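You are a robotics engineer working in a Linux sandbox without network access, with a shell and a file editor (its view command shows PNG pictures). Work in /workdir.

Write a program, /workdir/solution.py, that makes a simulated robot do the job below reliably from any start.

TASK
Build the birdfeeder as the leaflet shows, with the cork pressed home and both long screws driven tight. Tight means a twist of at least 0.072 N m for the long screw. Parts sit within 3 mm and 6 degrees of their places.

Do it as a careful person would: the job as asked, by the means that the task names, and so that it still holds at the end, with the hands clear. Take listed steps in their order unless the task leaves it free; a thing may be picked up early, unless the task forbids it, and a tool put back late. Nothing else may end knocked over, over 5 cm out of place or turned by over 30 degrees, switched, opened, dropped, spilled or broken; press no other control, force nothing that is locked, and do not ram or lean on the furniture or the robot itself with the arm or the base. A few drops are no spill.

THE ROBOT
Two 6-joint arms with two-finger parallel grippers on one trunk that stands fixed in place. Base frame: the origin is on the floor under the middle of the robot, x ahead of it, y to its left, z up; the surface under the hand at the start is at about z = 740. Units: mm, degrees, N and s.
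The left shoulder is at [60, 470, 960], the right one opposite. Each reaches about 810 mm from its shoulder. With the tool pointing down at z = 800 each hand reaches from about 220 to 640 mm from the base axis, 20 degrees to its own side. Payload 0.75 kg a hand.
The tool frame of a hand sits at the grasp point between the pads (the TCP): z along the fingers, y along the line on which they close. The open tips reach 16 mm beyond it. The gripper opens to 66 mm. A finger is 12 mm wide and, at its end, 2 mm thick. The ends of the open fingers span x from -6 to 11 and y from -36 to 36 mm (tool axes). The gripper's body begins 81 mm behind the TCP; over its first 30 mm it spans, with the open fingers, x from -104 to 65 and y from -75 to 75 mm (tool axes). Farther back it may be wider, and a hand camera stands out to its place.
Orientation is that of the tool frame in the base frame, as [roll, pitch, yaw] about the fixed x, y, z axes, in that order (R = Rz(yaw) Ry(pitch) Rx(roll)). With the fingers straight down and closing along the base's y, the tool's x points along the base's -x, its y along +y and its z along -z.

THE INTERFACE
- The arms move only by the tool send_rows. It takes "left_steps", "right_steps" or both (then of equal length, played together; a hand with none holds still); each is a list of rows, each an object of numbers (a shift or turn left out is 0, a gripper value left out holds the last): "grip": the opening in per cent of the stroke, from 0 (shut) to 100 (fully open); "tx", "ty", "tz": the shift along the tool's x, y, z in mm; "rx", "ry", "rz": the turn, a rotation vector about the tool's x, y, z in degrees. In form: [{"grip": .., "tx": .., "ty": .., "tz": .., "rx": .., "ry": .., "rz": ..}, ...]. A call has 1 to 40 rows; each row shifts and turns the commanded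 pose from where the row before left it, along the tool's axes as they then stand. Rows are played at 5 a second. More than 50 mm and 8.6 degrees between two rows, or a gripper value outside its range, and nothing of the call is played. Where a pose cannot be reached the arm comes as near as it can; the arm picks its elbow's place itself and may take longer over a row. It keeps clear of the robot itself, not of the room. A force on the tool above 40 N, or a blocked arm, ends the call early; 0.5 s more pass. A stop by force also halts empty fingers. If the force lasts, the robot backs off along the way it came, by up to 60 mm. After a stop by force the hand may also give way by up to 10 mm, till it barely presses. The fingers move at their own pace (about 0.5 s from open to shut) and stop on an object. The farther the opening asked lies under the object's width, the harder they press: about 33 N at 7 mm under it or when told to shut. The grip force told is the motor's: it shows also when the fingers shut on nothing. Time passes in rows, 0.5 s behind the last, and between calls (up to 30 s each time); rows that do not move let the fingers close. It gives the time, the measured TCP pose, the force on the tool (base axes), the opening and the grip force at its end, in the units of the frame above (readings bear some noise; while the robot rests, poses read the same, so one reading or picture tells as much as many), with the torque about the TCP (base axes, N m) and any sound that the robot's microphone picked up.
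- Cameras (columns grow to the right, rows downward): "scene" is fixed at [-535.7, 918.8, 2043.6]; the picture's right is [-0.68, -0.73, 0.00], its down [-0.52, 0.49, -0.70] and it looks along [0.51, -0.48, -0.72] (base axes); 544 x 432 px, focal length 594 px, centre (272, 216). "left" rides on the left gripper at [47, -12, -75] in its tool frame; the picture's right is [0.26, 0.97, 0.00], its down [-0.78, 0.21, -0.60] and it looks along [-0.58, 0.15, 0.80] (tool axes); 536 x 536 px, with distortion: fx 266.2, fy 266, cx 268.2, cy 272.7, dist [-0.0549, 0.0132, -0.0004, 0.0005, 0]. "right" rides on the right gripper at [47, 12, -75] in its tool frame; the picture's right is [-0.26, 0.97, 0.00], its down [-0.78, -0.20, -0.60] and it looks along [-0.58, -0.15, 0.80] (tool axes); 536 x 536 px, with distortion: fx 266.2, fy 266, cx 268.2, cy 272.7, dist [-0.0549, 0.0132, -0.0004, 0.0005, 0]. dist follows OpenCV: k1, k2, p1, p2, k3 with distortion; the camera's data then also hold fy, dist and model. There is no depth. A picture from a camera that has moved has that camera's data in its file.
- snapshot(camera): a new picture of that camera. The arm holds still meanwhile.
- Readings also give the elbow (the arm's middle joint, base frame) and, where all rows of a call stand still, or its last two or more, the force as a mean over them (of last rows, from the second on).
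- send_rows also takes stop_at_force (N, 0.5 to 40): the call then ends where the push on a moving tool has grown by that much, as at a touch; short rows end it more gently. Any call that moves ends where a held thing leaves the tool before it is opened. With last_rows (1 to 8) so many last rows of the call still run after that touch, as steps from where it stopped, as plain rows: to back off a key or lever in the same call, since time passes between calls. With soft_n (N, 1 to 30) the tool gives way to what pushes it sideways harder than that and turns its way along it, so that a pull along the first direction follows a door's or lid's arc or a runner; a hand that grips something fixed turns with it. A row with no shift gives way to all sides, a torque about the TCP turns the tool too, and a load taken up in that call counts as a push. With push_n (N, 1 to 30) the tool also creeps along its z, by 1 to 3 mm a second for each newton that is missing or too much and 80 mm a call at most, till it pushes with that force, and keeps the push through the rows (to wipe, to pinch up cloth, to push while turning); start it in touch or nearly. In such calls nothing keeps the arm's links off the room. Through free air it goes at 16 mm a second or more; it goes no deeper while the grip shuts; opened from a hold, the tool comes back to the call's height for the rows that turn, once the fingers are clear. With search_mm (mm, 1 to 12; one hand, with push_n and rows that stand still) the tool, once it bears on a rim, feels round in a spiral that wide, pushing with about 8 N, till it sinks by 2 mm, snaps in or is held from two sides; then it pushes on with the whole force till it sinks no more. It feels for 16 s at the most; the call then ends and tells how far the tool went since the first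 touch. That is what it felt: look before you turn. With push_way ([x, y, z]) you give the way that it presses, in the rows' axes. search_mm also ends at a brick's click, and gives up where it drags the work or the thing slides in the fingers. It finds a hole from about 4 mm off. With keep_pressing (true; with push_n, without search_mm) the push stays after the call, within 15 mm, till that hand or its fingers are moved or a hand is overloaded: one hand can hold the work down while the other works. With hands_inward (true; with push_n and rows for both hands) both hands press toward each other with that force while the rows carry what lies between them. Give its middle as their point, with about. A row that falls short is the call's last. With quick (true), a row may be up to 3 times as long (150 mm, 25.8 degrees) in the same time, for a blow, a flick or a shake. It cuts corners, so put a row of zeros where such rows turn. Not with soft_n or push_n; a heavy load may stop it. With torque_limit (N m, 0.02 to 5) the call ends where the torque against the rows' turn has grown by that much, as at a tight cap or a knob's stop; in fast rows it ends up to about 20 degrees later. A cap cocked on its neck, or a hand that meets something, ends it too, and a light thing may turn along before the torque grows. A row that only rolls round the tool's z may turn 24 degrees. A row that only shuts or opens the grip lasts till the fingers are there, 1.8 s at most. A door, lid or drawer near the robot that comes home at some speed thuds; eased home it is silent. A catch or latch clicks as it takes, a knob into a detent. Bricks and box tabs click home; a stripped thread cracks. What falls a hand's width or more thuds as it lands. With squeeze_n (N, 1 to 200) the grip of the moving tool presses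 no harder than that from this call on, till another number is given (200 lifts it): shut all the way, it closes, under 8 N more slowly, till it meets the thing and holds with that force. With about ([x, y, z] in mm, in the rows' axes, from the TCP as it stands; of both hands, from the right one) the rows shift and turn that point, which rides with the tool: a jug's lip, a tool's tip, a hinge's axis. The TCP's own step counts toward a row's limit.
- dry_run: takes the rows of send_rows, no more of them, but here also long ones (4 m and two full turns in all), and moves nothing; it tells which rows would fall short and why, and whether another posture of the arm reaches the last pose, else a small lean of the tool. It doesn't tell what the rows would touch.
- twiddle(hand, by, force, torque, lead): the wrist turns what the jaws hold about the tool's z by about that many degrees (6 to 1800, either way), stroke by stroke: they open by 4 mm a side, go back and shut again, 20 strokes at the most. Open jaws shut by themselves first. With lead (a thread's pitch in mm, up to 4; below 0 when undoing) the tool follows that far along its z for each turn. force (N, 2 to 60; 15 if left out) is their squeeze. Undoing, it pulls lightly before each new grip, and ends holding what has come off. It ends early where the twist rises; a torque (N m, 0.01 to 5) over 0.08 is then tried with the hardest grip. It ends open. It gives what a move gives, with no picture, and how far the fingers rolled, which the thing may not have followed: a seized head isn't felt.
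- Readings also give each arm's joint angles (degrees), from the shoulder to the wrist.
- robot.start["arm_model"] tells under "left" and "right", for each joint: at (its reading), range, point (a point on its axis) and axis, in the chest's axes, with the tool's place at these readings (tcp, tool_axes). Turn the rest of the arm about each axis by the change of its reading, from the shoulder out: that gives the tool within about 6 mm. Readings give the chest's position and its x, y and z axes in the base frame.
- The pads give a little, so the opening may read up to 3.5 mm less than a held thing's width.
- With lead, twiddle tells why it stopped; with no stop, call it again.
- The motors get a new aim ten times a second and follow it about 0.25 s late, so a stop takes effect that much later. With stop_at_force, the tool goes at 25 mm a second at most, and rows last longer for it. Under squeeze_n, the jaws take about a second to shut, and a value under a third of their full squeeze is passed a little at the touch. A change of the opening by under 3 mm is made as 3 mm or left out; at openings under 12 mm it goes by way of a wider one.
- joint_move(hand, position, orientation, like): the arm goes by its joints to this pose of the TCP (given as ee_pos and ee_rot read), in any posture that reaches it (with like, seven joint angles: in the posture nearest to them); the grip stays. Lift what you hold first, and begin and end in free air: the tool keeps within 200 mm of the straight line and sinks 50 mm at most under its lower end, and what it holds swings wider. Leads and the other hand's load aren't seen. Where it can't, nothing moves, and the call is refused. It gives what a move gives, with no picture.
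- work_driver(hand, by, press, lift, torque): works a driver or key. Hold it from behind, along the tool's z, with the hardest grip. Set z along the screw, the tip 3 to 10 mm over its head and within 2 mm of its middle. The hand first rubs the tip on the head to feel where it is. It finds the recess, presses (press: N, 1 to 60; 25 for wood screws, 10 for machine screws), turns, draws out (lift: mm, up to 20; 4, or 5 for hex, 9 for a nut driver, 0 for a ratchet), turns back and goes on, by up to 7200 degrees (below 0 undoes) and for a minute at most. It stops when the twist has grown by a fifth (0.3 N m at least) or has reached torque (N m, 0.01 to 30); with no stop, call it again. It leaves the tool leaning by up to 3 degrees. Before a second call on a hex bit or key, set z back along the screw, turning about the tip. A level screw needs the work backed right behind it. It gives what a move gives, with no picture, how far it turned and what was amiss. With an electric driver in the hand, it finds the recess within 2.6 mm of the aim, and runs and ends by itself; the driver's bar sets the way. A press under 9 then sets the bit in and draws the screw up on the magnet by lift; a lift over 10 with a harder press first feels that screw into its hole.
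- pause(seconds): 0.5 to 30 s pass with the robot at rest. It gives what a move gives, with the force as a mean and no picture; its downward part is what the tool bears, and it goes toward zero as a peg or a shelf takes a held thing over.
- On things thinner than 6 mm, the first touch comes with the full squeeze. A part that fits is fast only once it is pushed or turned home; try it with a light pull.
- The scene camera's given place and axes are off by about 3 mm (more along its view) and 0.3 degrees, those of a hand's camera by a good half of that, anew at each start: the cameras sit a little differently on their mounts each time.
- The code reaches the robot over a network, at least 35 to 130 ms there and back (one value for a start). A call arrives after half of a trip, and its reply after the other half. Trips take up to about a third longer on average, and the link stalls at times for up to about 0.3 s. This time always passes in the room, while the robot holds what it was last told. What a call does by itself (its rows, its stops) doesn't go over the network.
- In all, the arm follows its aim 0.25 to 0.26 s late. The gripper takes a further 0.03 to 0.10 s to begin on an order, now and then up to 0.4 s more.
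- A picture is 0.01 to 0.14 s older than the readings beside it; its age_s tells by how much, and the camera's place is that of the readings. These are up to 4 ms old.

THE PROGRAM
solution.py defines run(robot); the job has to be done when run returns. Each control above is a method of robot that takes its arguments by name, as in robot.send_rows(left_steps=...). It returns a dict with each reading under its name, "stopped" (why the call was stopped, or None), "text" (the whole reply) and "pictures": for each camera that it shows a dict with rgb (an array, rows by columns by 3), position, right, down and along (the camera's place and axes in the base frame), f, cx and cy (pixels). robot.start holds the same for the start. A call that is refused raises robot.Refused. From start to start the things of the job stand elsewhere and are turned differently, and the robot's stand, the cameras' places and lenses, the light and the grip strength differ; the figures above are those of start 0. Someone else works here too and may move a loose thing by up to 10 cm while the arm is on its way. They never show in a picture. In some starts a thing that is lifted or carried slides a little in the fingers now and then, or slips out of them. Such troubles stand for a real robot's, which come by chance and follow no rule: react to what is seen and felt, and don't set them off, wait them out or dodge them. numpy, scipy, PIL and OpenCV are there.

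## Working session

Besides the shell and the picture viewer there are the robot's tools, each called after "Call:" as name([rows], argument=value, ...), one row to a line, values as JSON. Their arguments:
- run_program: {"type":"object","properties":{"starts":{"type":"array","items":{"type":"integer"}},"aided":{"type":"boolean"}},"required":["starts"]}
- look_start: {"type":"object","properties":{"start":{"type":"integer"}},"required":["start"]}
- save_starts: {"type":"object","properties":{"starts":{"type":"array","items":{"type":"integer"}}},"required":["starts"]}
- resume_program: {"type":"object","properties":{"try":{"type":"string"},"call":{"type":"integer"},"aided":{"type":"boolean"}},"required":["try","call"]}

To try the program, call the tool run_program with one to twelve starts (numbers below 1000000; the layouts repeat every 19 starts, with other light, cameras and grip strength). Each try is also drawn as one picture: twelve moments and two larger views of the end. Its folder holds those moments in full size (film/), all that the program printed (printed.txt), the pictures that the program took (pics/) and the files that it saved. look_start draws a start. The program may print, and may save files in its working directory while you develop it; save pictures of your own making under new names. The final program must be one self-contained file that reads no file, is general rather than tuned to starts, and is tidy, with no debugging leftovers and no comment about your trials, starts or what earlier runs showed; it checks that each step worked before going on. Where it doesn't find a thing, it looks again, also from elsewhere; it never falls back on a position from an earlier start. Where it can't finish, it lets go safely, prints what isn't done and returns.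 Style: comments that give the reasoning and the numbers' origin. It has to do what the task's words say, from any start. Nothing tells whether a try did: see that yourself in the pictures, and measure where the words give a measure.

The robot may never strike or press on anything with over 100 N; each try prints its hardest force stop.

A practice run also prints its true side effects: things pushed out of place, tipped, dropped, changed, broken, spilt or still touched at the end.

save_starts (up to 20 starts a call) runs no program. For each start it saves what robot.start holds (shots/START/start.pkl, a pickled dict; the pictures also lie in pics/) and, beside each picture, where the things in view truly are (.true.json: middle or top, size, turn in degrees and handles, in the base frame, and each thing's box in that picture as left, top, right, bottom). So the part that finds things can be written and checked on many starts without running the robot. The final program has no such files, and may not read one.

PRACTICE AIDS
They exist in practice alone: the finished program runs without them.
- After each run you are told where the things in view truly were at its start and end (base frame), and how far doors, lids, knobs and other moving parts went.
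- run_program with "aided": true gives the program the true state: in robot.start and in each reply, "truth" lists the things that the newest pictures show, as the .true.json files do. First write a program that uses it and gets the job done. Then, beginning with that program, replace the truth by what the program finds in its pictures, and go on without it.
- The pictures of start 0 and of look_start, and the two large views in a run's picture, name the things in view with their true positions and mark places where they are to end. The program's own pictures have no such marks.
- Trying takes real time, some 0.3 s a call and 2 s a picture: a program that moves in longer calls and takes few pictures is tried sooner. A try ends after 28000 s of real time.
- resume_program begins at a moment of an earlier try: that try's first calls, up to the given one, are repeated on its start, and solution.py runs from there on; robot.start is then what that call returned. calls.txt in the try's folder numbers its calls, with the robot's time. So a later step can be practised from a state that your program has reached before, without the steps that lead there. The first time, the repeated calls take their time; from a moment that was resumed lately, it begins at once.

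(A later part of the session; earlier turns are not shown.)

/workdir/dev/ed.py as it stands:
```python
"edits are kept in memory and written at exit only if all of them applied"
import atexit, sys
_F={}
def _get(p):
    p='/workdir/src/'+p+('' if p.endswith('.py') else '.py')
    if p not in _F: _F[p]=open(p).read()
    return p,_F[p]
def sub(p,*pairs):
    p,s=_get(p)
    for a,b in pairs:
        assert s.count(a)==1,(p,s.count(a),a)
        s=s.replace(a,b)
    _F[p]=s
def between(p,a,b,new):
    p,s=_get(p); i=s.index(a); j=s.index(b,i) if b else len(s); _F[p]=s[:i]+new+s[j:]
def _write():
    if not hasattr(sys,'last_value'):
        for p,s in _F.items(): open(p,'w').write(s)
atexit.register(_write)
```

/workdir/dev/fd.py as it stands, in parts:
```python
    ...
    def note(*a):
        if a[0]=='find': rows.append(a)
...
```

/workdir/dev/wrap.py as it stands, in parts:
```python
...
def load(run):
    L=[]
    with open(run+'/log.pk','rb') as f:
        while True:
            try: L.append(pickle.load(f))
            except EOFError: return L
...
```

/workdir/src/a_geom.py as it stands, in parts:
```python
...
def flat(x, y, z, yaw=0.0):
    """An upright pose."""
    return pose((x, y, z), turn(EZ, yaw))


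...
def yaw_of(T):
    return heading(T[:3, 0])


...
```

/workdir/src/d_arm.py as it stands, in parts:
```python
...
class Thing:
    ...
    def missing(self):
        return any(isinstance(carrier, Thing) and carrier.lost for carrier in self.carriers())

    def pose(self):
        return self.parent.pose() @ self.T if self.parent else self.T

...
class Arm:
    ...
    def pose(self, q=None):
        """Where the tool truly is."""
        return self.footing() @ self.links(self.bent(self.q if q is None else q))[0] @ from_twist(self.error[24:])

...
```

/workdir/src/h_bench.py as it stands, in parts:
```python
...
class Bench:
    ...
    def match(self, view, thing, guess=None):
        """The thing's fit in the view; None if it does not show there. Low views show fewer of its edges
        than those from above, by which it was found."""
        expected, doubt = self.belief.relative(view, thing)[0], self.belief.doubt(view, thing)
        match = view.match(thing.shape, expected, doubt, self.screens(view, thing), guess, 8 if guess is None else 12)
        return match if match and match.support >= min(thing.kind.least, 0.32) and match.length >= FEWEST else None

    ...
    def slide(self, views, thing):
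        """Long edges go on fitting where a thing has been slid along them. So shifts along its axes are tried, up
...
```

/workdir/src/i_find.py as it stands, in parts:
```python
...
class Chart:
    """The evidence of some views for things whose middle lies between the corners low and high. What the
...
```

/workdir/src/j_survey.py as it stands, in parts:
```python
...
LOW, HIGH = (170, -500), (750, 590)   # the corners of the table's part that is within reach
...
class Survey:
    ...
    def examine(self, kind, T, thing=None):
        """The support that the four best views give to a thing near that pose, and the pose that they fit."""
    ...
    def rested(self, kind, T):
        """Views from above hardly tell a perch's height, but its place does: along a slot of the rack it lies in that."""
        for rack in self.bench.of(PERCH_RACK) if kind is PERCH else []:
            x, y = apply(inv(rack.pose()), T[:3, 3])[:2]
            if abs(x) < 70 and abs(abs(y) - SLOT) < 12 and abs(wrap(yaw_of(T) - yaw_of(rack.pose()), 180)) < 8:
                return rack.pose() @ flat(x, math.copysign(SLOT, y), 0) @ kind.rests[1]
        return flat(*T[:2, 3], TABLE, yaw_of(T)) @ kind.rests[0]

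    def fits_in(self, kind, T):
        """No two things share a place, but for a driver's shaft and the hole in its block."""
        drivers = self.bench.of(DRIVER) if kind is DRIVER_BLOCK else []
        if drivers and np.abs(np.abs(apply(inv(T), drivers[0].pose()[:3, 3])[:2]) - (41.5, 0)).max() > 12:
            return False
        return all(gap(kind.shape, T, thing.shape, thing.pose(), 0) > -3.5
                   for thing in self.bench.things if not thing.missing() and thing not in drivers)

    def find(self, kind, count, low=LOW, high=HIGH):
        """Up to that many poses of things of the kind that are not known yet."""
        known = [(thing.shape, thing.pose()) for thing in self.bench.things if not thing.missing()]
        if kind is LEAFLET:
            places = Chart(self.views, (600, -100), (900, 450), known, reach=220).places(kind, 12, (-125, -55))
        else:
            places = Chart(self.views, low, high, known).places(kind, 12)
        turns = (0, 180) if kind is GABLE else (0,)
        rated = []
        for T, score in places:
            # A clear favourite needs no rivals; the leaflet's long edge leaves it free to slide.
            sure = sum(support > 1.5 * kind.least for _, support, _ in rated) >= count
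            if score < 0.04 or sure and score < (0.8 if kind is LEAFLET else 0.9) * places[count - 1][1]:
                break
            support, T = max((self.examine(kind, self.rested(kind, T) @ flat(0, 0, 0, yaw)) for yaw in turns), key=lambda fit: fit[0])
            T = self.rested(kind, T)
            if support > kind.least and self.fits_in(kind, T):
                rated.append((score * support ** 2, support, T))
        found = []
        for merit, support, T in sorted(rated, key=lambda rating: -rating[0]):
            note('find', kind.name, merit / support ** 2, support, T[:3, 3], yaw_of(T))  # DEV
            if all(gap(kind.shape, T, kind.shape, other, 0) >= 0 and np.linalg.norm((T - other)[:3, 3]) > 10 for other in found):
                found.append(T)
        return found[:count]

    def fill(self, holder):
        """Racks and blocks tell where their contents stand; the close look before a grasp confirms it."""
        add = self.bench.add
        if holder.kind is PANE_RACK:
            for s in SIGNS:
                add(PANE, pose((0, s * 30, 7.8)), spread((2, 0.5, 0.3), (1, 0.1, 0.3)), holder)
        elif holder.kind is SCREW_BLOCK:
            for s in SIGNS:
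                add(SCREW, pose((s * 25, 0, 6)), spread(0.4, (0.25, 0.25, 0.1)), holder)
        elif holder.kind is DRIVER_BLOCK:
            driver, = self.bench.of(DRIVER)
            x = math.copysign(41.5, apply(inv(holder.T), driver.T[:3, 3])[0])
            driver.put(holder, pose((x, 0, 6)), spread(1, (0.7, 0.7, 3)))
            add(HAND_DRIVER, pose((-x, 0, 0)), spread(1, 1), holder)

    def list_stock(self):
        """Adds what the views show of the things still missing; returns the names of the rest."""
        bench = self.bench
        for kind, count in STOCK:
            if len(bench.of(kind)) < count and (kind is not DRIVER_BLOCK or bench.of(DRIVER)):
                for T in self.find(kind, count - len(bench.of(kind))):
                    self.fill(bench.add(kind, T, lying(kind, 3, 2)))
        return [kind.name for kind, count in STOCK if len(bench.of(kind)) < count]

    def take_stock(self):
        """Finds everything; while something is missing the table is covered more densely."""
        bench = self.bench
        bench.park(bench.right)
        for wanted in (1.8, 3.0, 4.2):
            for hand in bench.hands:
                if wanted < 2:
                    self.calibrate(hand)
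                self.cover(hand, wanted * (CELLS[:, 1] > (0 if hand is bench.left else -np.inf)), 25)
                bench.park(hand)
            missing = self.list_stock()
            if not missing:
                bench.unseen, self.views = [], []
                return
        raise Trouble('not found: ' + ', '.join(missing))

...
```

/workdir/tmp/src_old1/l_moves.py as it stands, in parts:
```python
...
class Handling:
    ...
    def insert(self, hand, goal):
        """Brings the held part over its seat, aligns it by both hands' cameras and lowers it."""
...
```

```bash
cd /workdir; python - <<'E'
import collections
R=collections.defaultdict(lambda: collections.defaultdict(list))
for l in open('/workdir/tmp/fd.txt'):
    a=l.split(); R[a[1]][a[0]].append((float(a[2])*float(a[3])**2,float(a[2]),float(a[3]),float(a[4]),a[5:9]))
for k in ('hanger','screw_block','perch'):
    out=[]
    for r,v in R[k].items():
        t=sorted([x for x in v if x[3]<30],reverse=True); f=[x for x in v if x[3]>60]
        if f: out.append((max(f)[0]/t[0 if k!='perch' else 1][0],r,t[0 if k!='perch' else 1][1:3],max(f)[1:]))
    print(k); [print('  %.2f'%o[0],*o[1:]) for o in sorted(out,reverse=True)[:6]]
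E
```

```text
hanger
  0.86 029_start69 (0.142, 0.375) (0.184, 0.306, 236.0, ['520', '-456', '740', '90'])
  0.72 029_start65 (0.202, 0.496) (0.203, 0.421, 366.0, ['534', '305', '740', '89'])
  0.65 028_start69 (0.144, 0.356) (0.142, 0.289, 569.0, ['333', '225', '740', '86'])
  0.53 028_start73 (0.163, 0.417) (0.156, 0.309, 836.0, ['223', '521', '740', '90'])
  0.31 027_start48 (0.226, 0.499) (0.216, 0.282, 520.0, ['549', '318', '740', '90'])
screw_block
  0.57 027_start48 (0.24, 0.426) (0.131, 0.435, 471.0, ['518', '336', '740', '89'])
  0.40 028_start74 (0.297, 0.447) (0.15, 0.398, 428.0, ['442', '234', '740', '90'])
  0.36 029_start78 (0.274, 0.436) (0.169, 0.332, 479.0, ['494', '292', '740', '90'])
  0.24 027_start51 (0.314, 0.45) (0.146, 0.322, 796.0, ['458', '558', '740', '0'])
  0.16 028_start71 (0.335, 0.426) (0.102, 0.312, 424.0, ['502', '188', '740', '90'])
perch
  0.49 027_start41 (0.325, 0.368) (0.088, 0.494, 371.0, ['180', '570', '746', '90'])
  0.47 028_start71 (0.495, 0.297) (0.136, 0.388, 394.0, ['611', '563', '746', '0'])
  0.42 027_start42 (0.542, 0.312) (0.13, 0.413, 218.0, ['230', '103', '746', '90'])
  0.40 027_start51 (0.587, 0.354) (0.158, 0.431, 358.0, ['471', '563', '746', '0'])
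  0.37 029_start71 (0.524, 0.283) (0.139, 0.336, 323.0, ['432', '563', '746', '0'])
  0.36 028_start73 (0.54, 0.372) (0.151, 0.421, 198.0, ['226', '476', '746', '90'])
```

```bash
cd /workdir; cat > tmp/e.py <<'E'
exec(open('dev/ed.py').read())
between('j_survey.py','    def find(self, kind, count','    def fill(self, holder)','''    def find(self, kind, count, low=LOW, high=HIGH, lead=1.0):
        """Up to that many poses of things of the kind that are not known yet, each with `lead` times the
        merit of the best rival."""
        known = [(thing.shape, thing.pose()) for thing in self.bench.things if not thing.missing()]
        if kind is LEAFLET:
            places = Chart(self.views, (600, -100), (900, 450), known, reach=220).places(kind, 12, (-125, -55))
        else:
            places = Chart(self.views, low, high, known).places(kind, 12)
        turns = (0, 180) if kind is GABLE else (0,)
        # Any pale board's edge scores up to 0.18 as a perch.
        faint, rated = 0.21 if kind is PERCH else 0.04, []
        for T, score in places:
            # A clear favourite needs no rivals; the leaflet's long edge leaves it free to slide.
            sure = sum(support > 1.5 * kind.least for _, support, _ in rated) >= count
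            if score < faint or sure and score < (0.8 if kind is LEAFLET else 0.9) * places[count - 1][1]:
                break
            support, T = max((self.examine(kind, self.rested(kind, T) @ flat(0, 0, 0, yaw)) for yaw in turns), key=lambda fit: fit[0])
            T = self.rested(kind, T)
            if support > kind.least * (0.75 if score > 0.4 else 1) and self.fits_in(kind, T):
                rated.append((score * support ** 2, T))
                note('find', kind.name, score, support, T[:3, 3], yaw_of(T))  # DEV
        found = []
        for merit, T in sorted(rated, key=lambda rating: -rating[0]):
            if all(gap(kind.shape, T, kind.shape, other, 0) >= 0 and np.linalg.norm((T - other)[:3, 3]) > 10 for _, other in found):
                found.append((merit, T))
        rival = found[count][0] if len(found) > count else 0
        return [T for merit, T in found[:count] if merit >= lead * rival]

''')
sub('j_survey.py',('def list_stock(self):','def list_stock(self, lead=1.0):'),
('''count - len(bench.of(kind))):
                    self.fill''','''count - len(bench.of(kind)), lead=lead):
                    self.fill'''),
('''while something is missing the table is covered more densely."""''','''while something is missing or in doubt the table is covered more densely."""'''),
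('for wanted in (1.8, 3.0, 4.2):','for wanted, lead in ((1.8, 1.8), (3.0, 1.4), (4.2, 1.0)):'),
('missing = self.list_stock()','missing = self.list_stock(lead)'))
E
python tmp/e.py; grep -n "TROUBLE" runs/027*/notes.txt runs/028*/notes.txt runs/029*/notes.txt | cut -c6-150 | awk -F: '{k=$1; $1="";$2=""; print k, $0}' | sed 's/.notes.txt//' | head -90
```

```text
027_start39   493 1148 TROUBLE the screw the screw does not go in
027_start39   547 1280 TROUBLE the screw the right arm cannot reach
027_start39   565 1321 TROUBLE the screw it is out of reach
027_start39   565 1321 TROUBLE the screw it is out of reach
027_start39   565 1321 TROUBLE the screw it is out of reach
027_start39   565 1321 TROUBLE the screw it is out of reach
027_start41   290  737 TROUBLE the pane the grasp missed the pane
027_start41   442 1087 TROUBLE the screw the screw sticks
027_start42   422 1029 TROUBLE the screw the screw sticks
027_start42   478 1170 TROUBLE the screw the screw does not go in
027_start42   539 1320 TROUBLE the screw the screw does not go in
027_start42   600 1467 TROUBLE the screw the screw does not go in
027_start42   636 1552 TROUBLE the screw the grasp missed the screw
027_start43   408  993 TROUBLE the screw the screw sticks
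027_start43   434 1086 TROUBLE the screw the right arm cannot reach
027_start43   522 1288 TROUBLE the screw the screw does not go in
027_start43   577 1406 TROUBLE the screw the screw does not go in
027_start43   625 1504 TROUBLE the screw the screw does not go in
027_start43   673 1602 TROUBLE the screw the screw does not go in
027_start43   726 1709 TROUBLE the screw the screw does not go in
027_start43   777 1813 TROUBLE the screw the screw does not go in
027_start45   273  696 TROUBLE the cork it is out of reach
027_start45   273  696 TROUBLE the cork it is out of reach
027_start45   273  696 TROUBLE the cork it is out of reach
027_start45   273  696 TROUBLE the cork it is out of reach
027_start45   273  696 TROUBLE the cork it is out of reach
027_start45   273  696 TROUBLE the cork it is out of reach
027_start45   273  696 TROUBLE the cork it is out of reach
027_start45   273  696 TROUBLE the cork it is out of reach
027_start48   372  904 TROUBLE the hanger the hanger does not lie true
027_start48   422  992 TROUBLE the screw the grasp missed the screw
027_start48   449 1063 TROUBLE the screw the grasp missed the screw
027_start48   526 1259 TROUBLE the screw the grasp missed the screw
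027_start51   260  618 TROUBLE the roof the grasp missed the roof
028_start57   334  768 TROUBLE the pane the pane does not go in
028_start57   374  852 TROUBLE the pane the pane does not go in
028_start57   436  968 TROUBLE putting the pane away the pane does not go in
028_start57   495 1073 TROUBLE putting the pane away the pane does not go in
028_start57   527 1140 TROUBLE the pane the grasp missed the pane
028_start57   542 1166 TROUBLE the pane the grasp missed the pane
028_start57   567 1219 TROUBLE the pane the grasp missed the pane
028_start59   258  648 TROUBLE the pane the pane does not go in
028_start59   525 1273 TROUBLE the screw the screw does not go in
028_start64   144  356 TROUBLE the perch the perch does not go in
028_start65   471 1099 TROUBLE the screw the screw does not go in
028_start65   525 1206 TROUBLE the screw the screw does not go in
028_start65   577 1322 TROUBLE putting the screw away the screw does not go in
028_start65   631 1419 TROUBLE putting the screw away the screw does not go in
028_start65   688 1521 TROUBLE putting the screw away the screw does not go in
028_start65   746 1625 TROUBLE putting the screw away the screw does not go in
028_start65   747 1627 TROUBLE the screw gave up on putting the screw away
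028_start65   800 1750 TROUBLE the screw the screw does not go in
028_start66    45  139 TROUBLE the wedge it is out of reach
028_start66    45  139 TROUBLE the wedge it is out of reach
028_start66    45  139 TROUBLE the wedge it is out of reach
028_start66    45  139 TROUBLE the wedge it is out of reach
028_start66    45  139 TROUBLE the wedge it is out of reach
028_start66    45  139 TROUBLE the wedge it is out of reach
028_start66    45  139 TROUBLE the wedge it is out of reach
028_start66    45  139 TROUBLE the wedge it is out of reach
028_start69    41  142 TROUBLE the base the left arm was stopped  stopped in row 1 (left hand)  the held thing left the tool; the comm
028_start69    94  293 TROUBLE the wedge the grasp missed the wedge
028_start69    99  309 TROUBLE the wedge it is out of reach
028_start69    99  309 TROUBLE the wedge it is out of reach
028_start69    99  309 TROUBLE the wedge it is out of reach
028_start69    99  309 TROUBLE the wedge it is out of reach
028_start69    99  309 TROUBLE the wedge it is out of reach
028_start69    99  309 TROUBLE the wedge it is out of reach
028_start71   159  405 TROUBLE the perch the perch does not go in
028_start71   178  454 TROUBLE the perch the left arm was stopped  stopped in row 18 (left hand)  the held thing left the tool; the c
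028_start71   184  466 TROUBLE the perch it is out of reach
028_start71   184  466 TROUBLE the perch it is out of reach
028_start71   184  466 TROUBLE the perch it is out of reach
028_start71   184  466 TROUBLE the perch it is out of reach
028_start71   184  466 TROUBLE the perch it is out of reach
028_start71   184  466 TROUBLE the perch it is out of reach
028_start72   504 1178 TROUBLE the screw the screw does not go in
028_start72   608 1440 TROUBLE putting the driver away the right arm cannot reach
028_start72   608 1440 TROUBLE putting the driver away the right arm cannot reach
028_start72   608 1440 TROUBLE putting the driver away the right arm cannot reach
028_start72   608 1440 TROUBLE putting the driver away the right arm cannot reach
028_start72   609 1450 TROUBLE putting the driver away the right arm cannot reach
028_start72   609 1450 TROUBLE putting the driver away the right arm cannot reach
028_start72   609 1450 TROUBLE putting the driver away the right arm cannot reach
028_start74   176  418 TROUBLE the gable the left arm was stopped  stopped in row 10 (left hand)  the held thing left the tool; the c
028_start74   233  544 TROUBLE the gable the gable does not go in
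028_start74   273  618 TROUBLE the gable the gable does not go in
028_start74   336  765 TROUBLE the gable the gable does not go in
028_start74   376  839 TROUBLE the gable the gable does not go in
028_start74   438  960 TROUBLE the gable the gable does not go in
```

```bash
cd /workdir; grep -n "=====\|TROUBLE\|heard" runs/029_start76/notes.txt | tail -22; cat dev/tr.py | head -30
```

```text
354:342  802 heard snap
362:347  812 ===== the hanger
397:378  873 ===== the screw
511:462 1046 TROUBLE the screw the screw does not go in
512:463 1048 ===== the screw
617:536 1196 TROUBLE the screw the screw does not go in
618:537 1198 ===== the screw
619:537 1198 ===== putting the screw away
686:603 1338 ===== the screw
803:690 1524 TROUBLE the screw the screw does not go in
804:691 1526 ===== the screw
841:713 1570 TROUBLE the screw the right arm cannot reach
842:714 1573 ===== the screw
843:714 1573 ===== putting the screw away
864:738 1628 ===== the screw
870:742 1636 ===== the screw
986:829 1827 TROUBLE the screw the screw does not go in
987:830 1829 ===== the screw
1087:901 1973 TROUBLE the screw the screw does not go in
1088:902 1976 ===== the screw
1089:902 1976 ===== putting the screw away
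1163:970 2114 TROUBLE putting the screw away the screw does not go in
"python dev/tr.py RUN first last names [all]: notes merged with the truth (centre in the base's true frame or, with @, the room's)"
import sys, glob, pickle, numpy as np, re
sys.path.insert(0,'/workdir/dev')
import wrap as W
run=glob.glob('/workdir/runs/'+sys.argv[1]+'*')[0]; a,b=int(sys.argv[2]),int(sys.argv[3]); names=sys.argv[4].split(',')
L=W.load(run); N=open(run+'/notes.txt').read().split('\n')
first=int(N[0].split()[0]) if L[0][2]['t']>0 else 0
notes={}
for l in N:
    m=re.match(r'\s*(\d+)\s+(\d+) (.*)',l)
    if m and (len(sys.argv)>5 or not re.match(r'  see(?!.*MOVED)|  settle|watch',m[3])): notes.setdefault(int(m[1]),[]).append(re.sub(r' +',' ',m[3]))
base=None; prev=None
for n in range(max(first,0),min(b+1,len(L)+first)):
    name,k,r=L[n-first]; tr=r.get('truth',[])
    for t in tr:
        if t['name']=='feeder base': base=t
    if n<a: continue
    out=[]
    for nm in names:
        for t in tr:
            if nm.strip('@') in t['name'] and 'yaw' in t and 'driver' not in t['name'].replace(nm.strip('@'),'') :
                c=np.array(t['centre']); yaw=t['yaw']
                if '@' not in nm:
                    y=np.radians((base['yaw']+180)%180-180 if base['yaw']>0 else base['yaw']); d=c-base['centre']
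                    if np.hypot(*d[:2])>200: continue
                    c=[d[0]*np.cos(y)+d[1]*np.sin(y),-d[0]*np.sin(y)+d[1]*np.cos(y),c[2]-740]; yaw=(yaw-base['yaw']+90)%180-90
                out.append('%s(%.0f %.0f %.0f y%.0f t%s)'%(nm[:3],*c,yaw,t.get('tilt')))
    s=' '.join(out); show=s!=prev; prev=s
    if n in notes or show: print(n,name[:4],'; '.join(notes.get(n,[]))[:170],('|| '+s) if show else '')
```

```bash
cd /workdir; python dev/tr.py 029_start76 345 400 hanger,roof all | cut -c1-260; python dev/ov.py 029_start76 366,367,376,377 370 both
```

```text
345 send watch left 42 [0.94 0.98 1.06]; watch right 11 [0.96 1.06 1.09] || roo(-1 -1 113 y0 t0)
347 snap  see l base 880 [ 0.28 -0.24 -0.09 -0.01 -0. -0. ];  see l roof 587 [ 0.32 1.21 0.33 0.03 -0.11 0.01];  see l cork 67 [-0.12 0.28 -2.98 -0.89 0.42 -0.01]; pressed True 0. 
350 snap  see r hanger 613 [ 0.9 -0.23 -0.09 -0. 0.01 0.04];  slide hanger 600 453 [6. 0.] 
352 snap  see r hanger 296 [ 0.22 0.17 -0.03 -0.02 0.03 0. ];  slide hanger 248 132 [6. 0.];  settle [2.78 0.4 0.37] 
353 send  settle [ 0.43 0.83 -0.68] 
354 send grip hanger 24.90 [ 0.72 -1.32 0.51 -0.01 0.21 -0.06] 
356 snap  see r hanger 349 [-0.72 -0.07 -0.08 -0.26 0.74 -0.04] 
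358 send watch left 10 [0.54 0.6 0.63] || han(-2 0 188 y0 t1) roo(-1 -1 113 y0 t0)
360 snap  see rl base 958 [-0.19 0.18 -0.05 0.01 0.01 -0.02];  see rl roof 1257 [ 0.35 -0.05 0.06 -0.12 -0.03 0.05];  see rl hanger 578 [ 0.01 -0.09 0.11 -0.07 -0.05 0.04];  off [ 
361 send  go 5 [-0.39 0.13 2.86 -0. -0.16 -0.06] || han(-1 0 174 y0 t1) roo(-1 -1 113 y0 t0)
363 snap  see rl base 929 [-0.02 0.04 -0.02 0.01 -0. -0.01];  see rl roof 1267 [-0.24 0.03 -0.13 -0.04 0.01 0.04];  see rl hanger MOVED 562 > 662 [ 0.12 0.88 0.82 1.61 -0.53 -0.01 
364 send  go 4 [ 1.55 -0.54 2.42 -0.28 -0.51 0.34] || han(-2 1 172 y1 t2) roo(-1 -1 113 y0 t0)
365 send  go 4 [ 0.5 0.09 -1.4 -0.06 -0.16 0.16] || han(-2 0 168 y1 t2) roo(-1 -1 113 y0 t0)
366 send  go -2 [ 0.93 -2.34 2.24 -0.67 -0.31 0.33] || han(-2 1 165 y1 t0) roo(-1 -1 113 y0 t0)
367 send  go 4 [-0.84 0.14 -1.02 -0.03 0.28 0.15] || han(-0 -1 168 y1 t1) roo(-1 -1 113 y0 t0)
368 send  go -2 [ 0.84 -1.4 2.11 -0.46 -0.14 0.15] || han(-2 1 165 y1 t0) roo(-1 -1 113 y0 t0)
369 send  go 4 [-0.53 -0.37 0.99 -0.25 -0.06 0.12] || han(0 0 170 y0 t0) roo(-1 -1 113 y0 t0)
370 send  go -2 [ 0.64 -0.89 2.09 -0.26 -0.15 0.05] || han(-2 0 165 y0 t0) roo(-1 -1 113 y0 t0)
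372 snap  see rl base 909 [ 0.11 -0.07 0.01 -0. 0. -0.02];  see rl roof 1261 [-0.03 -0.12 -0.17 -0.03 -0.01 0.02];  see rl hanger MOVED 269 > 695 [-0.35 1.6 0.01 1.69 0.25 0.15];  
373 send  || han(-1 1 166 y0 t0) roo(-1 -1 113 y0 t0)
374 send  || han(-1 1 165 y0 t0) roo(-1 -1 113 y0 t0)
378 snap  see rl base 911 [ 0.04 0.06 0.03 0.01 -0. -0. ];  see rl roof 1063 [-0.14 -0.1 -0.03 0.01 0.01 0. ];  see rl hanger 1073 [ 0.8 -2.17 -0.35 -1. 0.2 0.07]; seated? hanger  
381 snap  see r screw block 281 [ 2.52 -1.32 -0.56 -0.01 -0.02 -0.56];  see r screw 104 [-0.16 0.03 0.02 -0. -0.12 -0. ] 
384 snap  see r screw block 278 [ 0.16 0.12 0.2 -0.08 -0. -0.01];  see r screw 131 [-0.07 0.07 0.18 -0.02 0.01 -0. ];  settle [-1.12 -1.06 -2.23] 
385 send  settle [-0.09 -0.82 -0.38] 
386 send grip screw 3.00 [ 0.22 -0.7 -0.21 0.25 -0.09 -0.24] 
389 send watch left 16 [1.06 1.16 1.17] 
393 snap  see lr base 764 [ 0.08 -0.12 0.18 -0.01 0.01 0.04];  see lr roof 1248 [ 0. -0.19 -0.15 0.05 0.01 0.01];  see lr hanger 740 [ 0.07 -0.09 -0.44 -0.19 -0.12 0.01];  see lr  
394 send  go 124.90 [-0.68 -0.45 -1.04 0.17 -0.05 0. ] 
396 snap  see lr base 727 [-0.01 0.03 0.07 0. -0. 0.01];  see lr roof 1225 [-0.02 -0.07 -0.01 0.02 0.01 0. ];  see lr hanger 827 [ 0.07 -0.07 -0.1 -0.13 -0.03 0.01];  see lr screw 
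397 send  go 124.90 [ 1.67 -1.05 0.11 0.02 -0.3 0.26] 
398 send  go 124.90 [-1.92 0.86 0.6 -0.08 -0.21 -0.1 ] 
399 send  go 124.90 [-0.81 0.18 0.09 0.03 -0.07 0.07];  holes [ 0.33 -1.38] [-0.06 0.92] 
400 send  go 114.40 [-2.67 -4.48 8.82 -1.04 0.3 -0.41] Traceback (most recent call last):
  File "/workdir/dev/ov.py", line 15, in <module>
    (nm,p),=unpack(L[n-first][2])['pictures'].items(); h=getattr(b,nm); h.lens=Lens(p)
    ^^^^^^^
ValueError: not enough values to unpack (expected 1, got 0)
```

View /workdir/tmp/a.png

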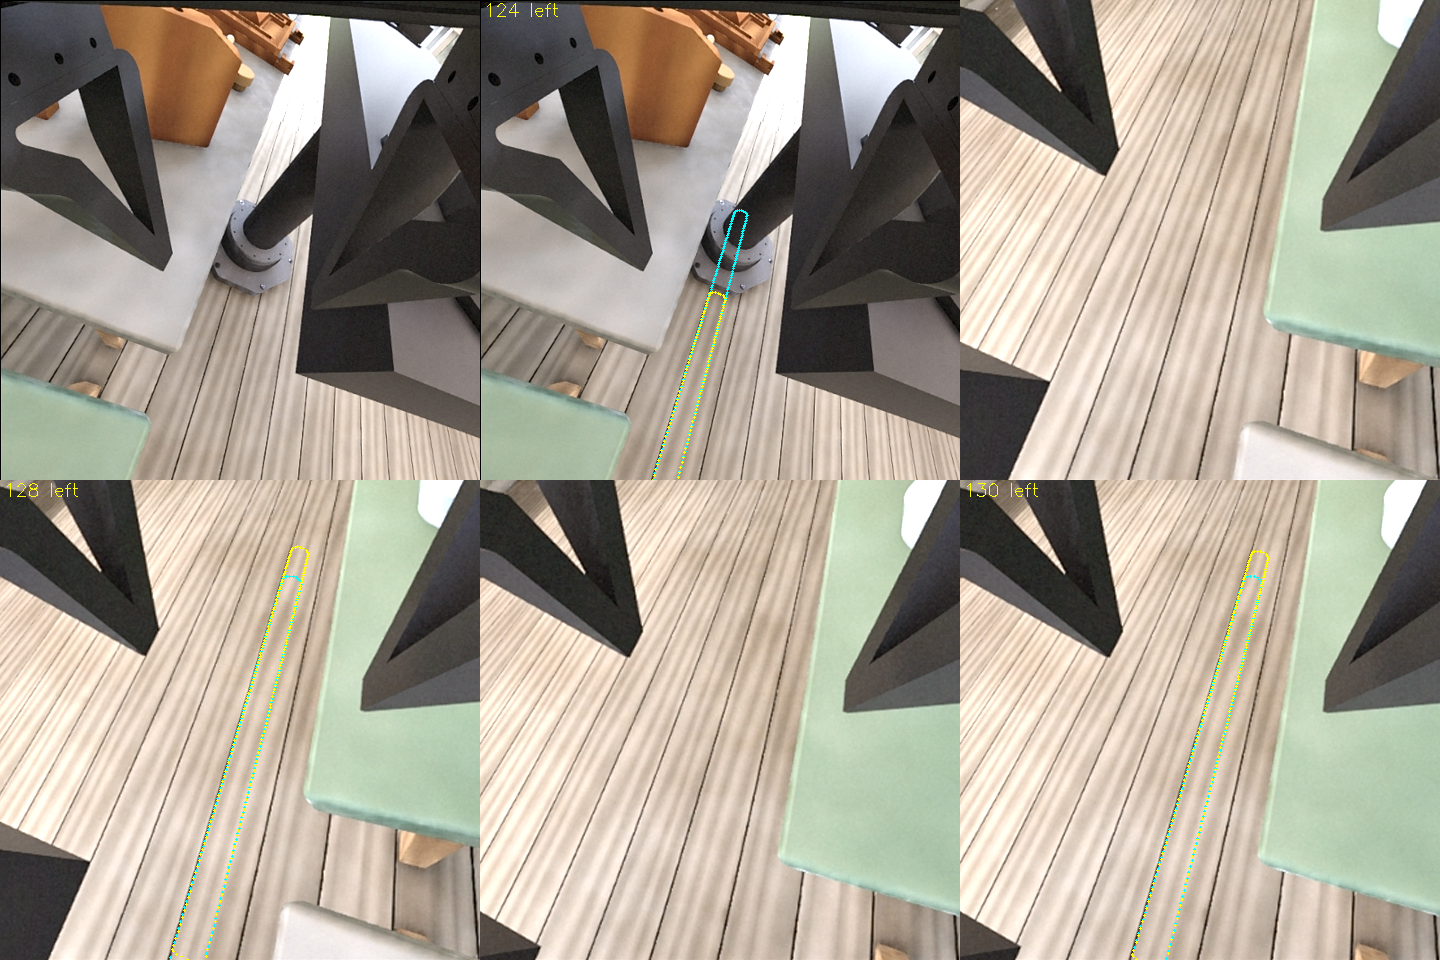

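```bash
cd /workdir; python dev/tr.py 029_start76 400 463 hanger,screw | cut -c1-200
```

```text
400 send  go 114.40 [-2.67 -4.48 8.82 -1.04 0.3 -0.41] || han(-1 1 165 y0 t0) scr(74 4 203 y89 t1)
401 send  go 124.90 [-1.11 0.09 -0.03 -0.06 0.02 0. ] || han(0 2 165 y0 t0) scr(78 3 205 y-90 t1)
402 snap  || han(0 2 165 y0 t0) scr(78 2 204 y-90 t1)
403 snap  off [ -2. 4.2 123.8 1.2 0.1 0.2] sd [0.2 0.34 0.27 0.24 0.15 2.14] 
404 join  || han(0 2 165 y0 t0) scr(78 2 205 y-90 t1)
405 send  go 124.90 [-3.31 -0.71 1.3 -0.29 0.02 -0.46] || han(0 2 165 y0 t0) scr(76 5 206 y89 t0)
406 send  go 124.90 [-0.17 0.05 -1.31 0. 0.01 0.14];  holes [ 0.34 -1.43] [-0.06 0.94] || han(0 2 165 y0 t0) scr(77 2 203 y-90 t0)
407 send  go 114.40 [-1.93 -3.03 6.21 -0.78 0.28 -0.28] || han(-2 2 166 y1 t0) scr(75 3 200 y89 t1)
408 send  || han(1 2 165 y1 t0) scr(75 4 204 y89 t1)
409 send  go 124.90 [-0.01 1.12 -2.24 0.29 -0.24 -0.06] || han(1 2 165 y1 t0) scr(78 2 203 y-90 t0)
411 snap  see lr hanger MOVED 623 > 838 [-0.7 -0.79 -0.12 -0.14 0.02 0.39];  off [ -1.4 4.2 121.7 1.2 -0.1 -0.3] sd [0.26 0.4 0.24 0.3 0.18 2.25] || han(1 2 165 y1 t0) scr(78 2 203 y89 t0)
412 send  go 124.90 [-0.91 -1.95 1.34 -0.31 -0.07 -0.12] || han(1 2 165 y1 t0) scr(75 3 206 y-90 t1)
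413 send  go 124.90 [-2.6 1.35 -0.09 0.09 -0.02 -0.18] || han(1 2 165 y1 t0) scr(77 5 205 y-90 t1)
414 send  go 124.90 [-2.05 -1.52 0.82 -0.19 0.3 0.15];  holes [-0.11 -2.31] [0.16 1.37] || han(1 2 165 y1 t0) scr(75 4 206 y-90 t1)
415 send  go 114.40 [-3.12 -4.24 8.78 -1.1 0.27 -0.21] || han(-1 2 165 y1 t0) scr(73 5 203 y-90 t2)
416 send  go 124.90 [-0.93 0.11 -0.49 -0.12 -0.08 0.09] || han(1 2 165 y1 t0) scr(77 3 204 y-90 t1)
418 snap  off [ -2.5 1.4 123.3 -0.3 0. 0. ] sd [0.26 0.41 0.24 0.28 0.19 2.36] 
419 send  go 124.90 [-0.47 0.92 -1.88 0.11 -0.27 0.09] || han(1 2 165 y1 t0) scr(77 3 203 y-90 t0)
420 send  go 124.90 [-2.72 0.58 -0.01 0.13 -0.05 -0.4 ];  holes [-0.1 -2.36] [0.17 1.38] || han(1 2 165 y1 t0) scr(77 5 205 y89 t0)
421 send  go 114.40 [-4.5 -2.31 8.54 -0.76 0.38 -0.16] || han(0 2 165 y1 t0) scr(75 6 203 y-90 t1)
422 send  go 124.90 [-1.5 0.83 -0.69 0.03 -0.04 0.1 ] || han(1 2 165 y1 t0) scr(78 4 204 y-90 t0)
424 snap  off [ -3.2 3.1 123.1 0.4 0.2 0. ] sd [0.27 0.41 0.24 0.28 0.19 2.46] 
425 send  go 124.90 [-0.52 -1.26 1.34 -0.23 -0.08 0.1 ] || han(1 2 165 y1 t0) scr(76 3 206 y-90 t1)
426 send  go 124.90 [-2.87 0.95 0.94 -0.13 -0.01 0.04];  holes [-0.1 -2.38] [0.17 1.38] || han(1 2 165 y1 t0) scr(78 5 206 y-90 t0)
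427 send  go 114.40 [-4.53 -2.32 8.46 -0.91 0.41 -0.22] || han(0 2 165 y1 t0) scr(76 6 203 y-90 t1)
428 send  || han(1 2 165 y1 t0) scr(76 6 204 y89 t1)
430 snap  off [ -4.8 1.3 123.1 0.2 0.1 -0.4] sd [0.27 0.43 0.24 0.3 0.2 2.55] 
432 send  go 124.90 [-0.65 -2.22 -0.01 -0.15 -0.05 0.18] || han(1 2 165 y1 t0) scr(74 3 205 y-90 t1)
433 send  go 124.90 [-2.89 1.29 -0.73 0.25 -0.08 -0.01] || han(1 2 165 y1 t0) scr(77 6 204 y-90 t0)
434 send  go 124.90 [-1.24 -0.11 -0.33 0.25 -0. 0.22];  holes [-0.1 -2.39] [0.18 1.37] || han(1 2 165 y1 t0) scr(76 4 204 y-90 t1)
435 send  go 114.40 [-3.87 -3.04 5.49 -0.55 0.04 -0.2 ] || han(-1 3 165 y1 t0) scr(74 6 200 y-90 t1)
436 send  || han(0 3 165 y2 t0) scr(75 7 204 y89 t1)
437 send  go 124.90 [-1.41 -0.07 -0.11 -0.06 -0.21 0.02] || han(0 3 165 y2 t0) scr(76 4 205 y-90 t1)
439 snap  see lr hanger MOVED 362 > 883 [ 1.26 -1.17 -0.05 -0.08 0.07 0.65];  off [ -2.3 1.8 123.7 -0. -0.1 -0.2] sd [0.27 0.41 0.24 0.28 0.19 2.64] 
440 send  go 124.90 [-2.04 -0.35 0.09 0.18 -0.12 0.19];  holes [ 0.74 -3.74] [-0.23 2.03] || han(0 3 165 y2 t0) scr(75 6 205 y-90 t0)
441 send  go 114.40 [-3.28 -3.48 5.62 -0.62 0.07 0.03] || han(-2 3 165 y2 t0) scr(73 6 200 y-90 t1)
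442 send  || han(-1 3 165 y2 t0) scr(73 8 205 y-90 t1)
443 send  go 124.90 [-4.04 -0.15 -0.12 0.09 0.03 -0.04] || han(-1 3 165 y2 t0) scr(76 7 205 y-90 t0)
445 snap  off [ -5.6 1.5 123.8 0.2 0.1 -0. ] sd [0.28 0.41 0.24 0.28 0.19 2.72] 
446 send  go 124.90 [-2.39 -1.35 1.06 -0.21 -0.27 0.08] || han(-1 3 165 y2 t0) scr(75 6 206 y-90 t1)
447 send  go 124.90 [-3.81 -0.2 0.33 0.01 0.09 0.14];  holes [ 0.77 -3.76] [-0.24 2.03] || han(-1 3 165 y2 t0) scr(76 7 205 y-90 t1)
448 send  go 114.40 [-5.7 -3.31 8.38 -0.89 0.21 -0.05] || han(-2 4 165 y2 t0) scr(74 9 203 y-90 t1)
449 send  || han(-1 3 165 y2 t0) scr(74 9 205 y-90 t1)
450 send  go 124.90 [-3.26 -0.86 -0.15 -0.11 -0.28 -0.12] || han(-1 3 165 y2 t0) scr(75 7 205 y-90 t0)
452 snap  off [ -4.9 0.7 123.8 -0.1 -0.1 -0.2] sd [0.27 0.43 0.24 0.28 0.19 2.81] 
453 send  go 124.90 [-3.73 -1.24 0.41 0. 0.04 -0.23];  holes [ 0.79 -3.77] [-0.24 2.02] || han(-1 3 165 y2 t0) scr(75 7 206 y-90 t0)
454 send  go 114.40 [-5.18 -4.23 8.46 -0.89 0.39 -0.22] || han(-2 4 165 y2 t0) scr(73 8 203 y-90 t1)
455 send  || han(-1 4 165 y2 t0) scr(74 8 205 y89 t1)
456 send  go 124.90 [-2.42 -0.29 -1.07 -0.01 -0.1 0.01] || han(-1 4 165 y2 t0) scr(76 6 204 y-90 t0)
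458 snap  off [ -4.2 2. 123. 0.3 0. -0. ] sd [0.27 0.43 0.24 0.29 0.19 2.89] 
459 join  || han(-1 4 165 y2 t0) scr(77 6 204 y-90 t0)
460 send  go 124.90 [-2.29 -0.53 0.26 -0.15 -0.23 0.12];  holes [ 0.81 -3.77] [-0.25 2. ] || han(-1 4 165 y2 t0) scr(76 6 205 y-90 t0)
461 send  go 114.40 [-4.23 -3.49 5.36 -0.83 0.1 -0.48] || han(-1 4 165 y2 t0) scr(75 7 200 y89 t0)
462 send TROUBLE the screw the screw does not go in || han(0 4 165 y2 t0) scr(76 8 209 y89 t0)
463 send ===== the screw; plan screw right cost 0.35 grasp [ 31.3 -31.3 86. ] goal [340.4 106.8 755.9] -179.43 58 || han(0 4 165 y2 t0) scr(76 8 238 y89 t1)
```

```bash
cd /workdir; grep -n "^39[0-9] \|^40[0-3] " runs/029_start76/notes.txt | cut -c1-130; python dev/ov.py 029_start76 395,396 740 both
```

```text
407:393  923   see lr base  764 [ 0.08 -0.12 0.18 -0.01 0.01 0.04]
408:393  923   see lr roof  1248 [ 0.  -0.19 -0.15 0.05 0.01 0.01]
409:393  923   see lr hanger  740 [ 0.07 -0.09 -0.44 -0.19 -0.12 0.01]
410:393  923   see lr screw MOVED 244 > 330 [ 0.86 2.08 1.7 -0.14 -0.28 0.1 ]
411:393  923   off [ 0.  3.1 143.6  0.1 -0.2  0. ] sd [0.21 0.27 0.32 0.24 0.18 1.91]
412:394  928   go 124.90 [-0.68 -0.45 -1.04 0.17 -0.05 0. ]
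413:396  928   see lr base  727 [-0.01 0.03 0.07 0.  -0.  0.01]
414:396  928   see lr roof  1225 [-0.02 -0.07 -0.01 0.02 0.01 0. ]
415:396  928   see lr hanger  827 [ 0.07 -0.07 -0.1 -0.13 -0.03 0.01]
416:396  928   see lr screw  346 [ 0.12 0.33 0.14 0.2 -0.04 -0.02]
417:396  928   off [ -1.9  1.3 122.9  0.5 -0.  0. ] sd [0.19 0.25 0.25 0.2 0.15 2.03]
418:397  931   go 124.90 [ 1.67 -1.05 0.11 0.02 -0.3  0.26]
419:398  933   go 124.90 [-1.92 0.86 0.6 -0.08 -0.21 -0.1 ]
420:399  935   go 124.90 [-0.81 0.18 0.09 0.03 -0.07 0.07]
421:399  935   holes [ 0.33 -1.38] [-0.06 0.92]
422:400  938   go 114.40 [-2.67 -4.48 8.82 -1.04 0.3 -0.41]
423:401  940   go 124.90 [-1.11 0.09 -0.03 -0.06 0.02 0. ]
424:403  940   see lr base  675 [-0.03 0.11 0.01 0.01 -0.  0.01]
425:403  940   see lr roof  1190 [ 0.01 -0.05 0.  0.01 0.  0.01]
426:403  940   see lr hanger  824 [ 0.05 -0.05 -0.06 -0.07 -0.02 0.01]
427:403  940   see lr screw  356 [-0.02 1.73 0.14 0.99 0.01 -0. ]
428:403  940   off [ -2.  4.2 123.8  1.2  0.1  0.2] sd [0.2 0.34 0.27 0.24 0.15 2.14]
```

View /workdir/tmp/a.png

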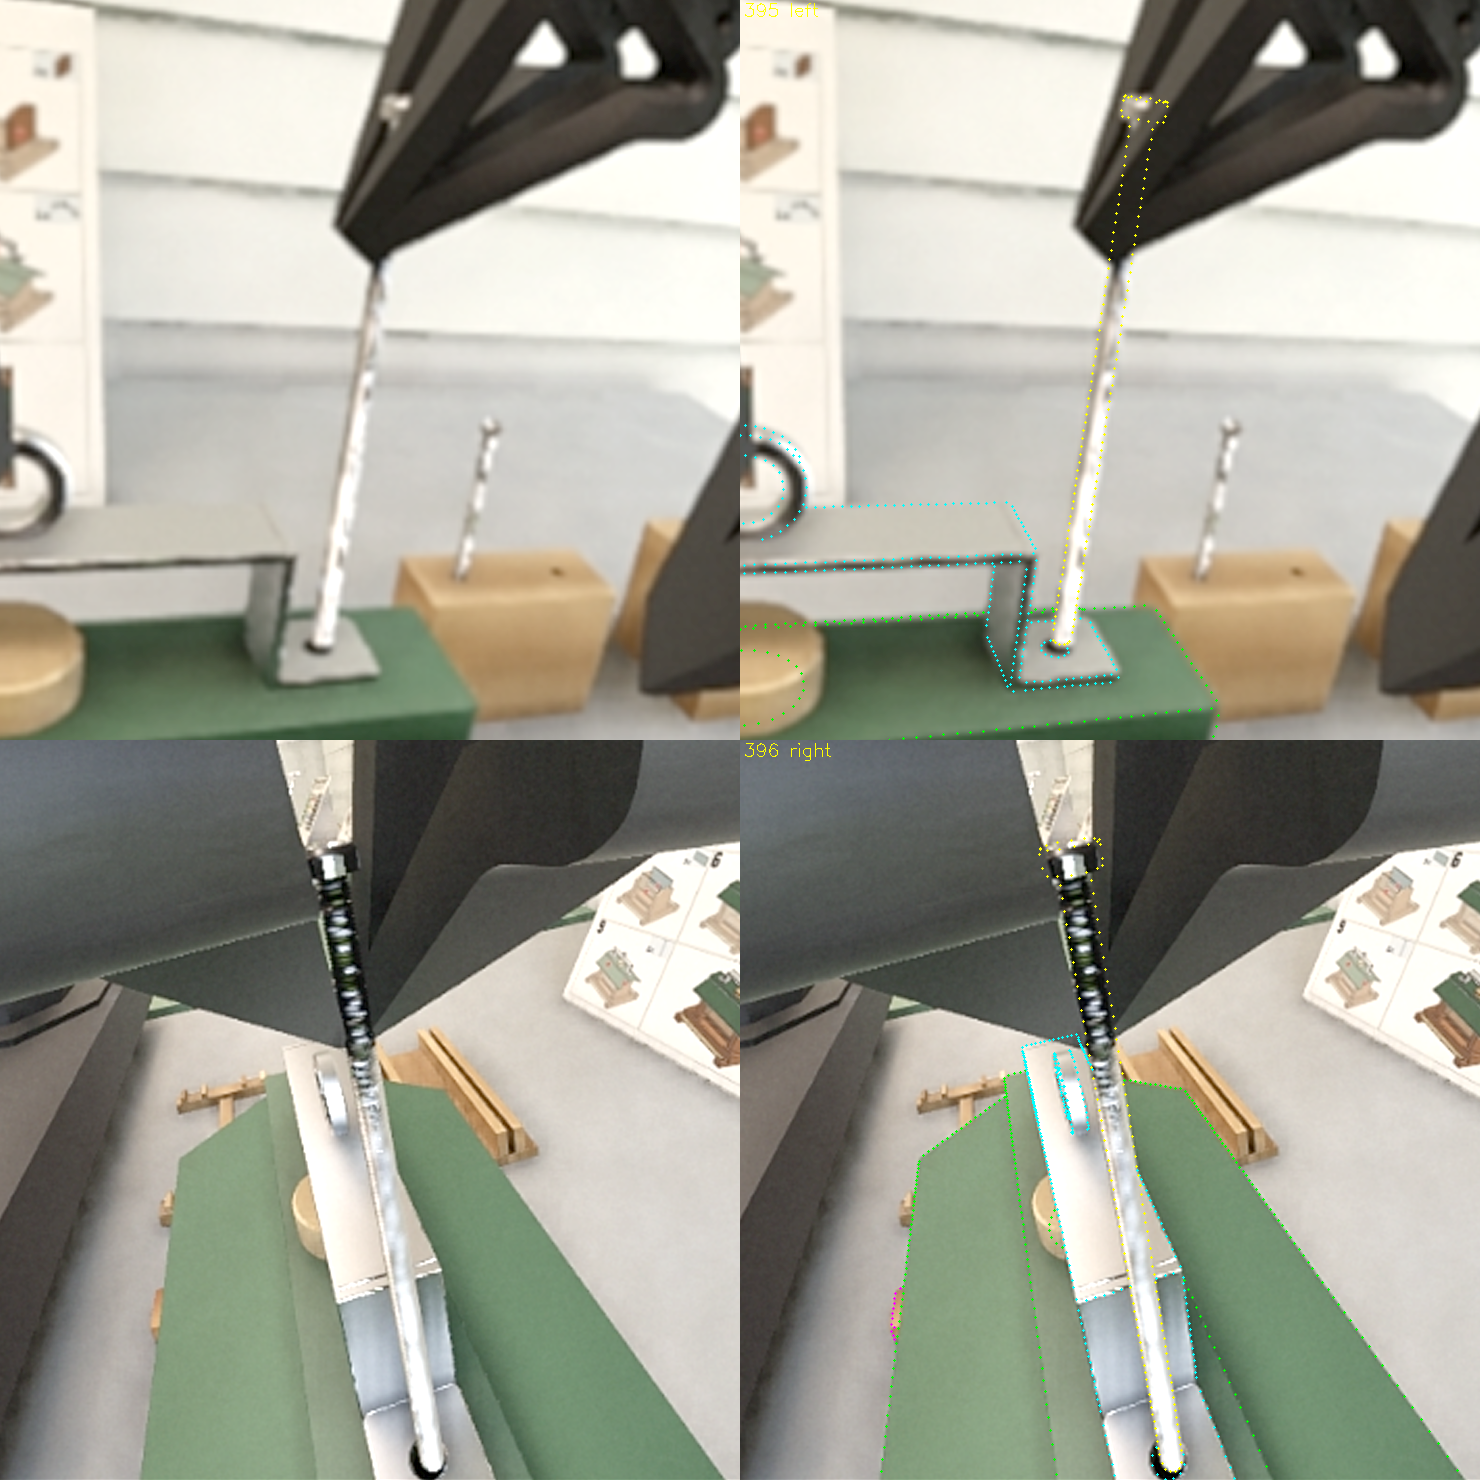

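```bash
cd /workdir; cat > dev/sz.py <<'E'
"python dev/sz.py 029 : per screw attempt: z bias of the estimate, holes apart at first, dips"
import sys, glob, re, numpy as np
sys.path.insert(0,'/workdir/dev')
import wrap as W
def nums(s): return np.array([float(x) for x in re.findall(r'-?\d+\.?\d*',s)])
for run in sorted(glob.glob('/workdir/runs/'+sys.argv[1]+'*')):
    N=open(run+'/notes.txt').read().split('\n'); L=W.load(run); first=int(N[0].split()[0]) if L[0][2]['t']>0 else 0
    on=False; out=[]
    for l in N:
        m=re.match(r'\s*(\d+)\s+(\d+) (.*)',l)
        if not m: continue
        n,s=int(m[1]),m[3]
        if '=====' in s:
            on='= the screw' in s
            if on: out.append(dict(dz=[],ap=[],dips=[],g=[],end=''))
        if not on: continue
        o=out[-1]
        if s.startswith('  off'):
            z=nums(s.split('sd')[0])[2]; T=[t for t in L[n-first][2].get('truth',[])+L[n-first-1][2].get('truth',[]) if t['name']=='long screw' and t['centre'][2]>880]
            if T: o['dz'].append(z-(T[0]['centre'][2]-822))
        if 'holes' in s: v=nums(s); o['ap'].append(np.hypot(*(v[:2]-v[2:])))
        if s.startswith('  go 114') : o['dips'].append(nums(s)[3])
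        if s.startswith('  go 94') : o['g'].append(nums(s)[3])
        if 'TROUBLE' in s: o['end']=s[18:50]
    for o in out:
        if o['dz']: print(run[-7:],'dz',np.round(o['dz'][:6],1),'ap',np.round(o['ap'][:1]+o['ap'][-1:],1),'dips',np.round(o['dips']).astype(int),'g',np.round(o['g']).astype(int),o['end'])
E
python dev/sz.py 029
```

```text
start57 dz [-1.6 -2.1 -2.2] ap [3.5 3.5] dips [2] g [-1] 
start57 dz [-0.3  0.3  0.4] ap [1.5 1.5] dips [0] g [0] 
start65 dz [-0.6 -0.7  0.4] ap [3.1 3.1] dips [-1] g [0] 
start65 dz [-0.9 -0.7 -1. ] ap [3.5 3.5] dips [-1] g [-1] 
start71 dz [0.2 0.3 0.6 0.1] ap [1.1 1.1] dips [ 7 -1] g [-1] 
start71 dz [-0.2 -0.5 -0.2] ap [0.7 0.7] dips [-1] g [-2] 
start72 dz [-0.7 -0.9 -1.2] ap [1.7 1.7] dips [0] g [-1] 
start72 dz [-0.4 -0.8  0.  -0.4] ap [1.8 1.8] dips [-3] g [ 7 -1] 
start74 dz [0.3 0.7 0.4] ap [1.6 1.6] dips [0] g [-1] 
start74 dz [ 0.2  0.3 -0.1] ap [1.6 1.6] dips [0] g [-1] 
start76 dz [0.6 0.9 1.8 0.7 1.3 1.1] ap [2.3 5.9] dips [9 6 9 9 8 5 6 8 8 5] g [] the screw does not go in
start76 dz [0.2 1.1 0.4 0.9 0.8 0.9] ap [2.8 7.6] dips [6 6 6 6 6 5 6 9 6 6] g [] the screw does not go in
start76 dz [-0.1  0.3  0.1  0.6  0.2  1. ] ap [7.6 8.6] dips [5 5 7 5 5 8 8 8 9 8 9 9] g [] the screw does not go in
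start76 dz [0.7 1.5 1.1 1.1] ap [8.6 8.6] dips [9 9] g [] the right arm cannot reach
start76 dz [1.4 1.1 0.9 1.  0.8 1.2] ap [ 8.7 10.9] dips [9 6 6 6 9 9 9 9 9 6] g [] the screw does not go in
start76 dz [0.3 1.1 1.1 0.6 1.2 0.2] ap [13.2 16.8] dips [6 6 6 9 5 8 9 6 6 9] g [] the screw does not go in
start78 dz [-0.4  0.1 -0.5  0.1 -0.5 -0.5] ap [0.8 0.8] dips [-1] g [6 6 6 6 6 7 6 0] 
start78 dz [0.9 0.3 0.7 0.7 0.7] ap [0.3 0.3] dips [1] g [ 7  7 -2] 
start79 dz [-0.2 -0.6 -1.1] ap [1. 1.] dips [-1] g [0] 
start79 dz [-1.1 -1.1 -1.3] ap [0.9 0.9] dips [-1] g [-1] 
```

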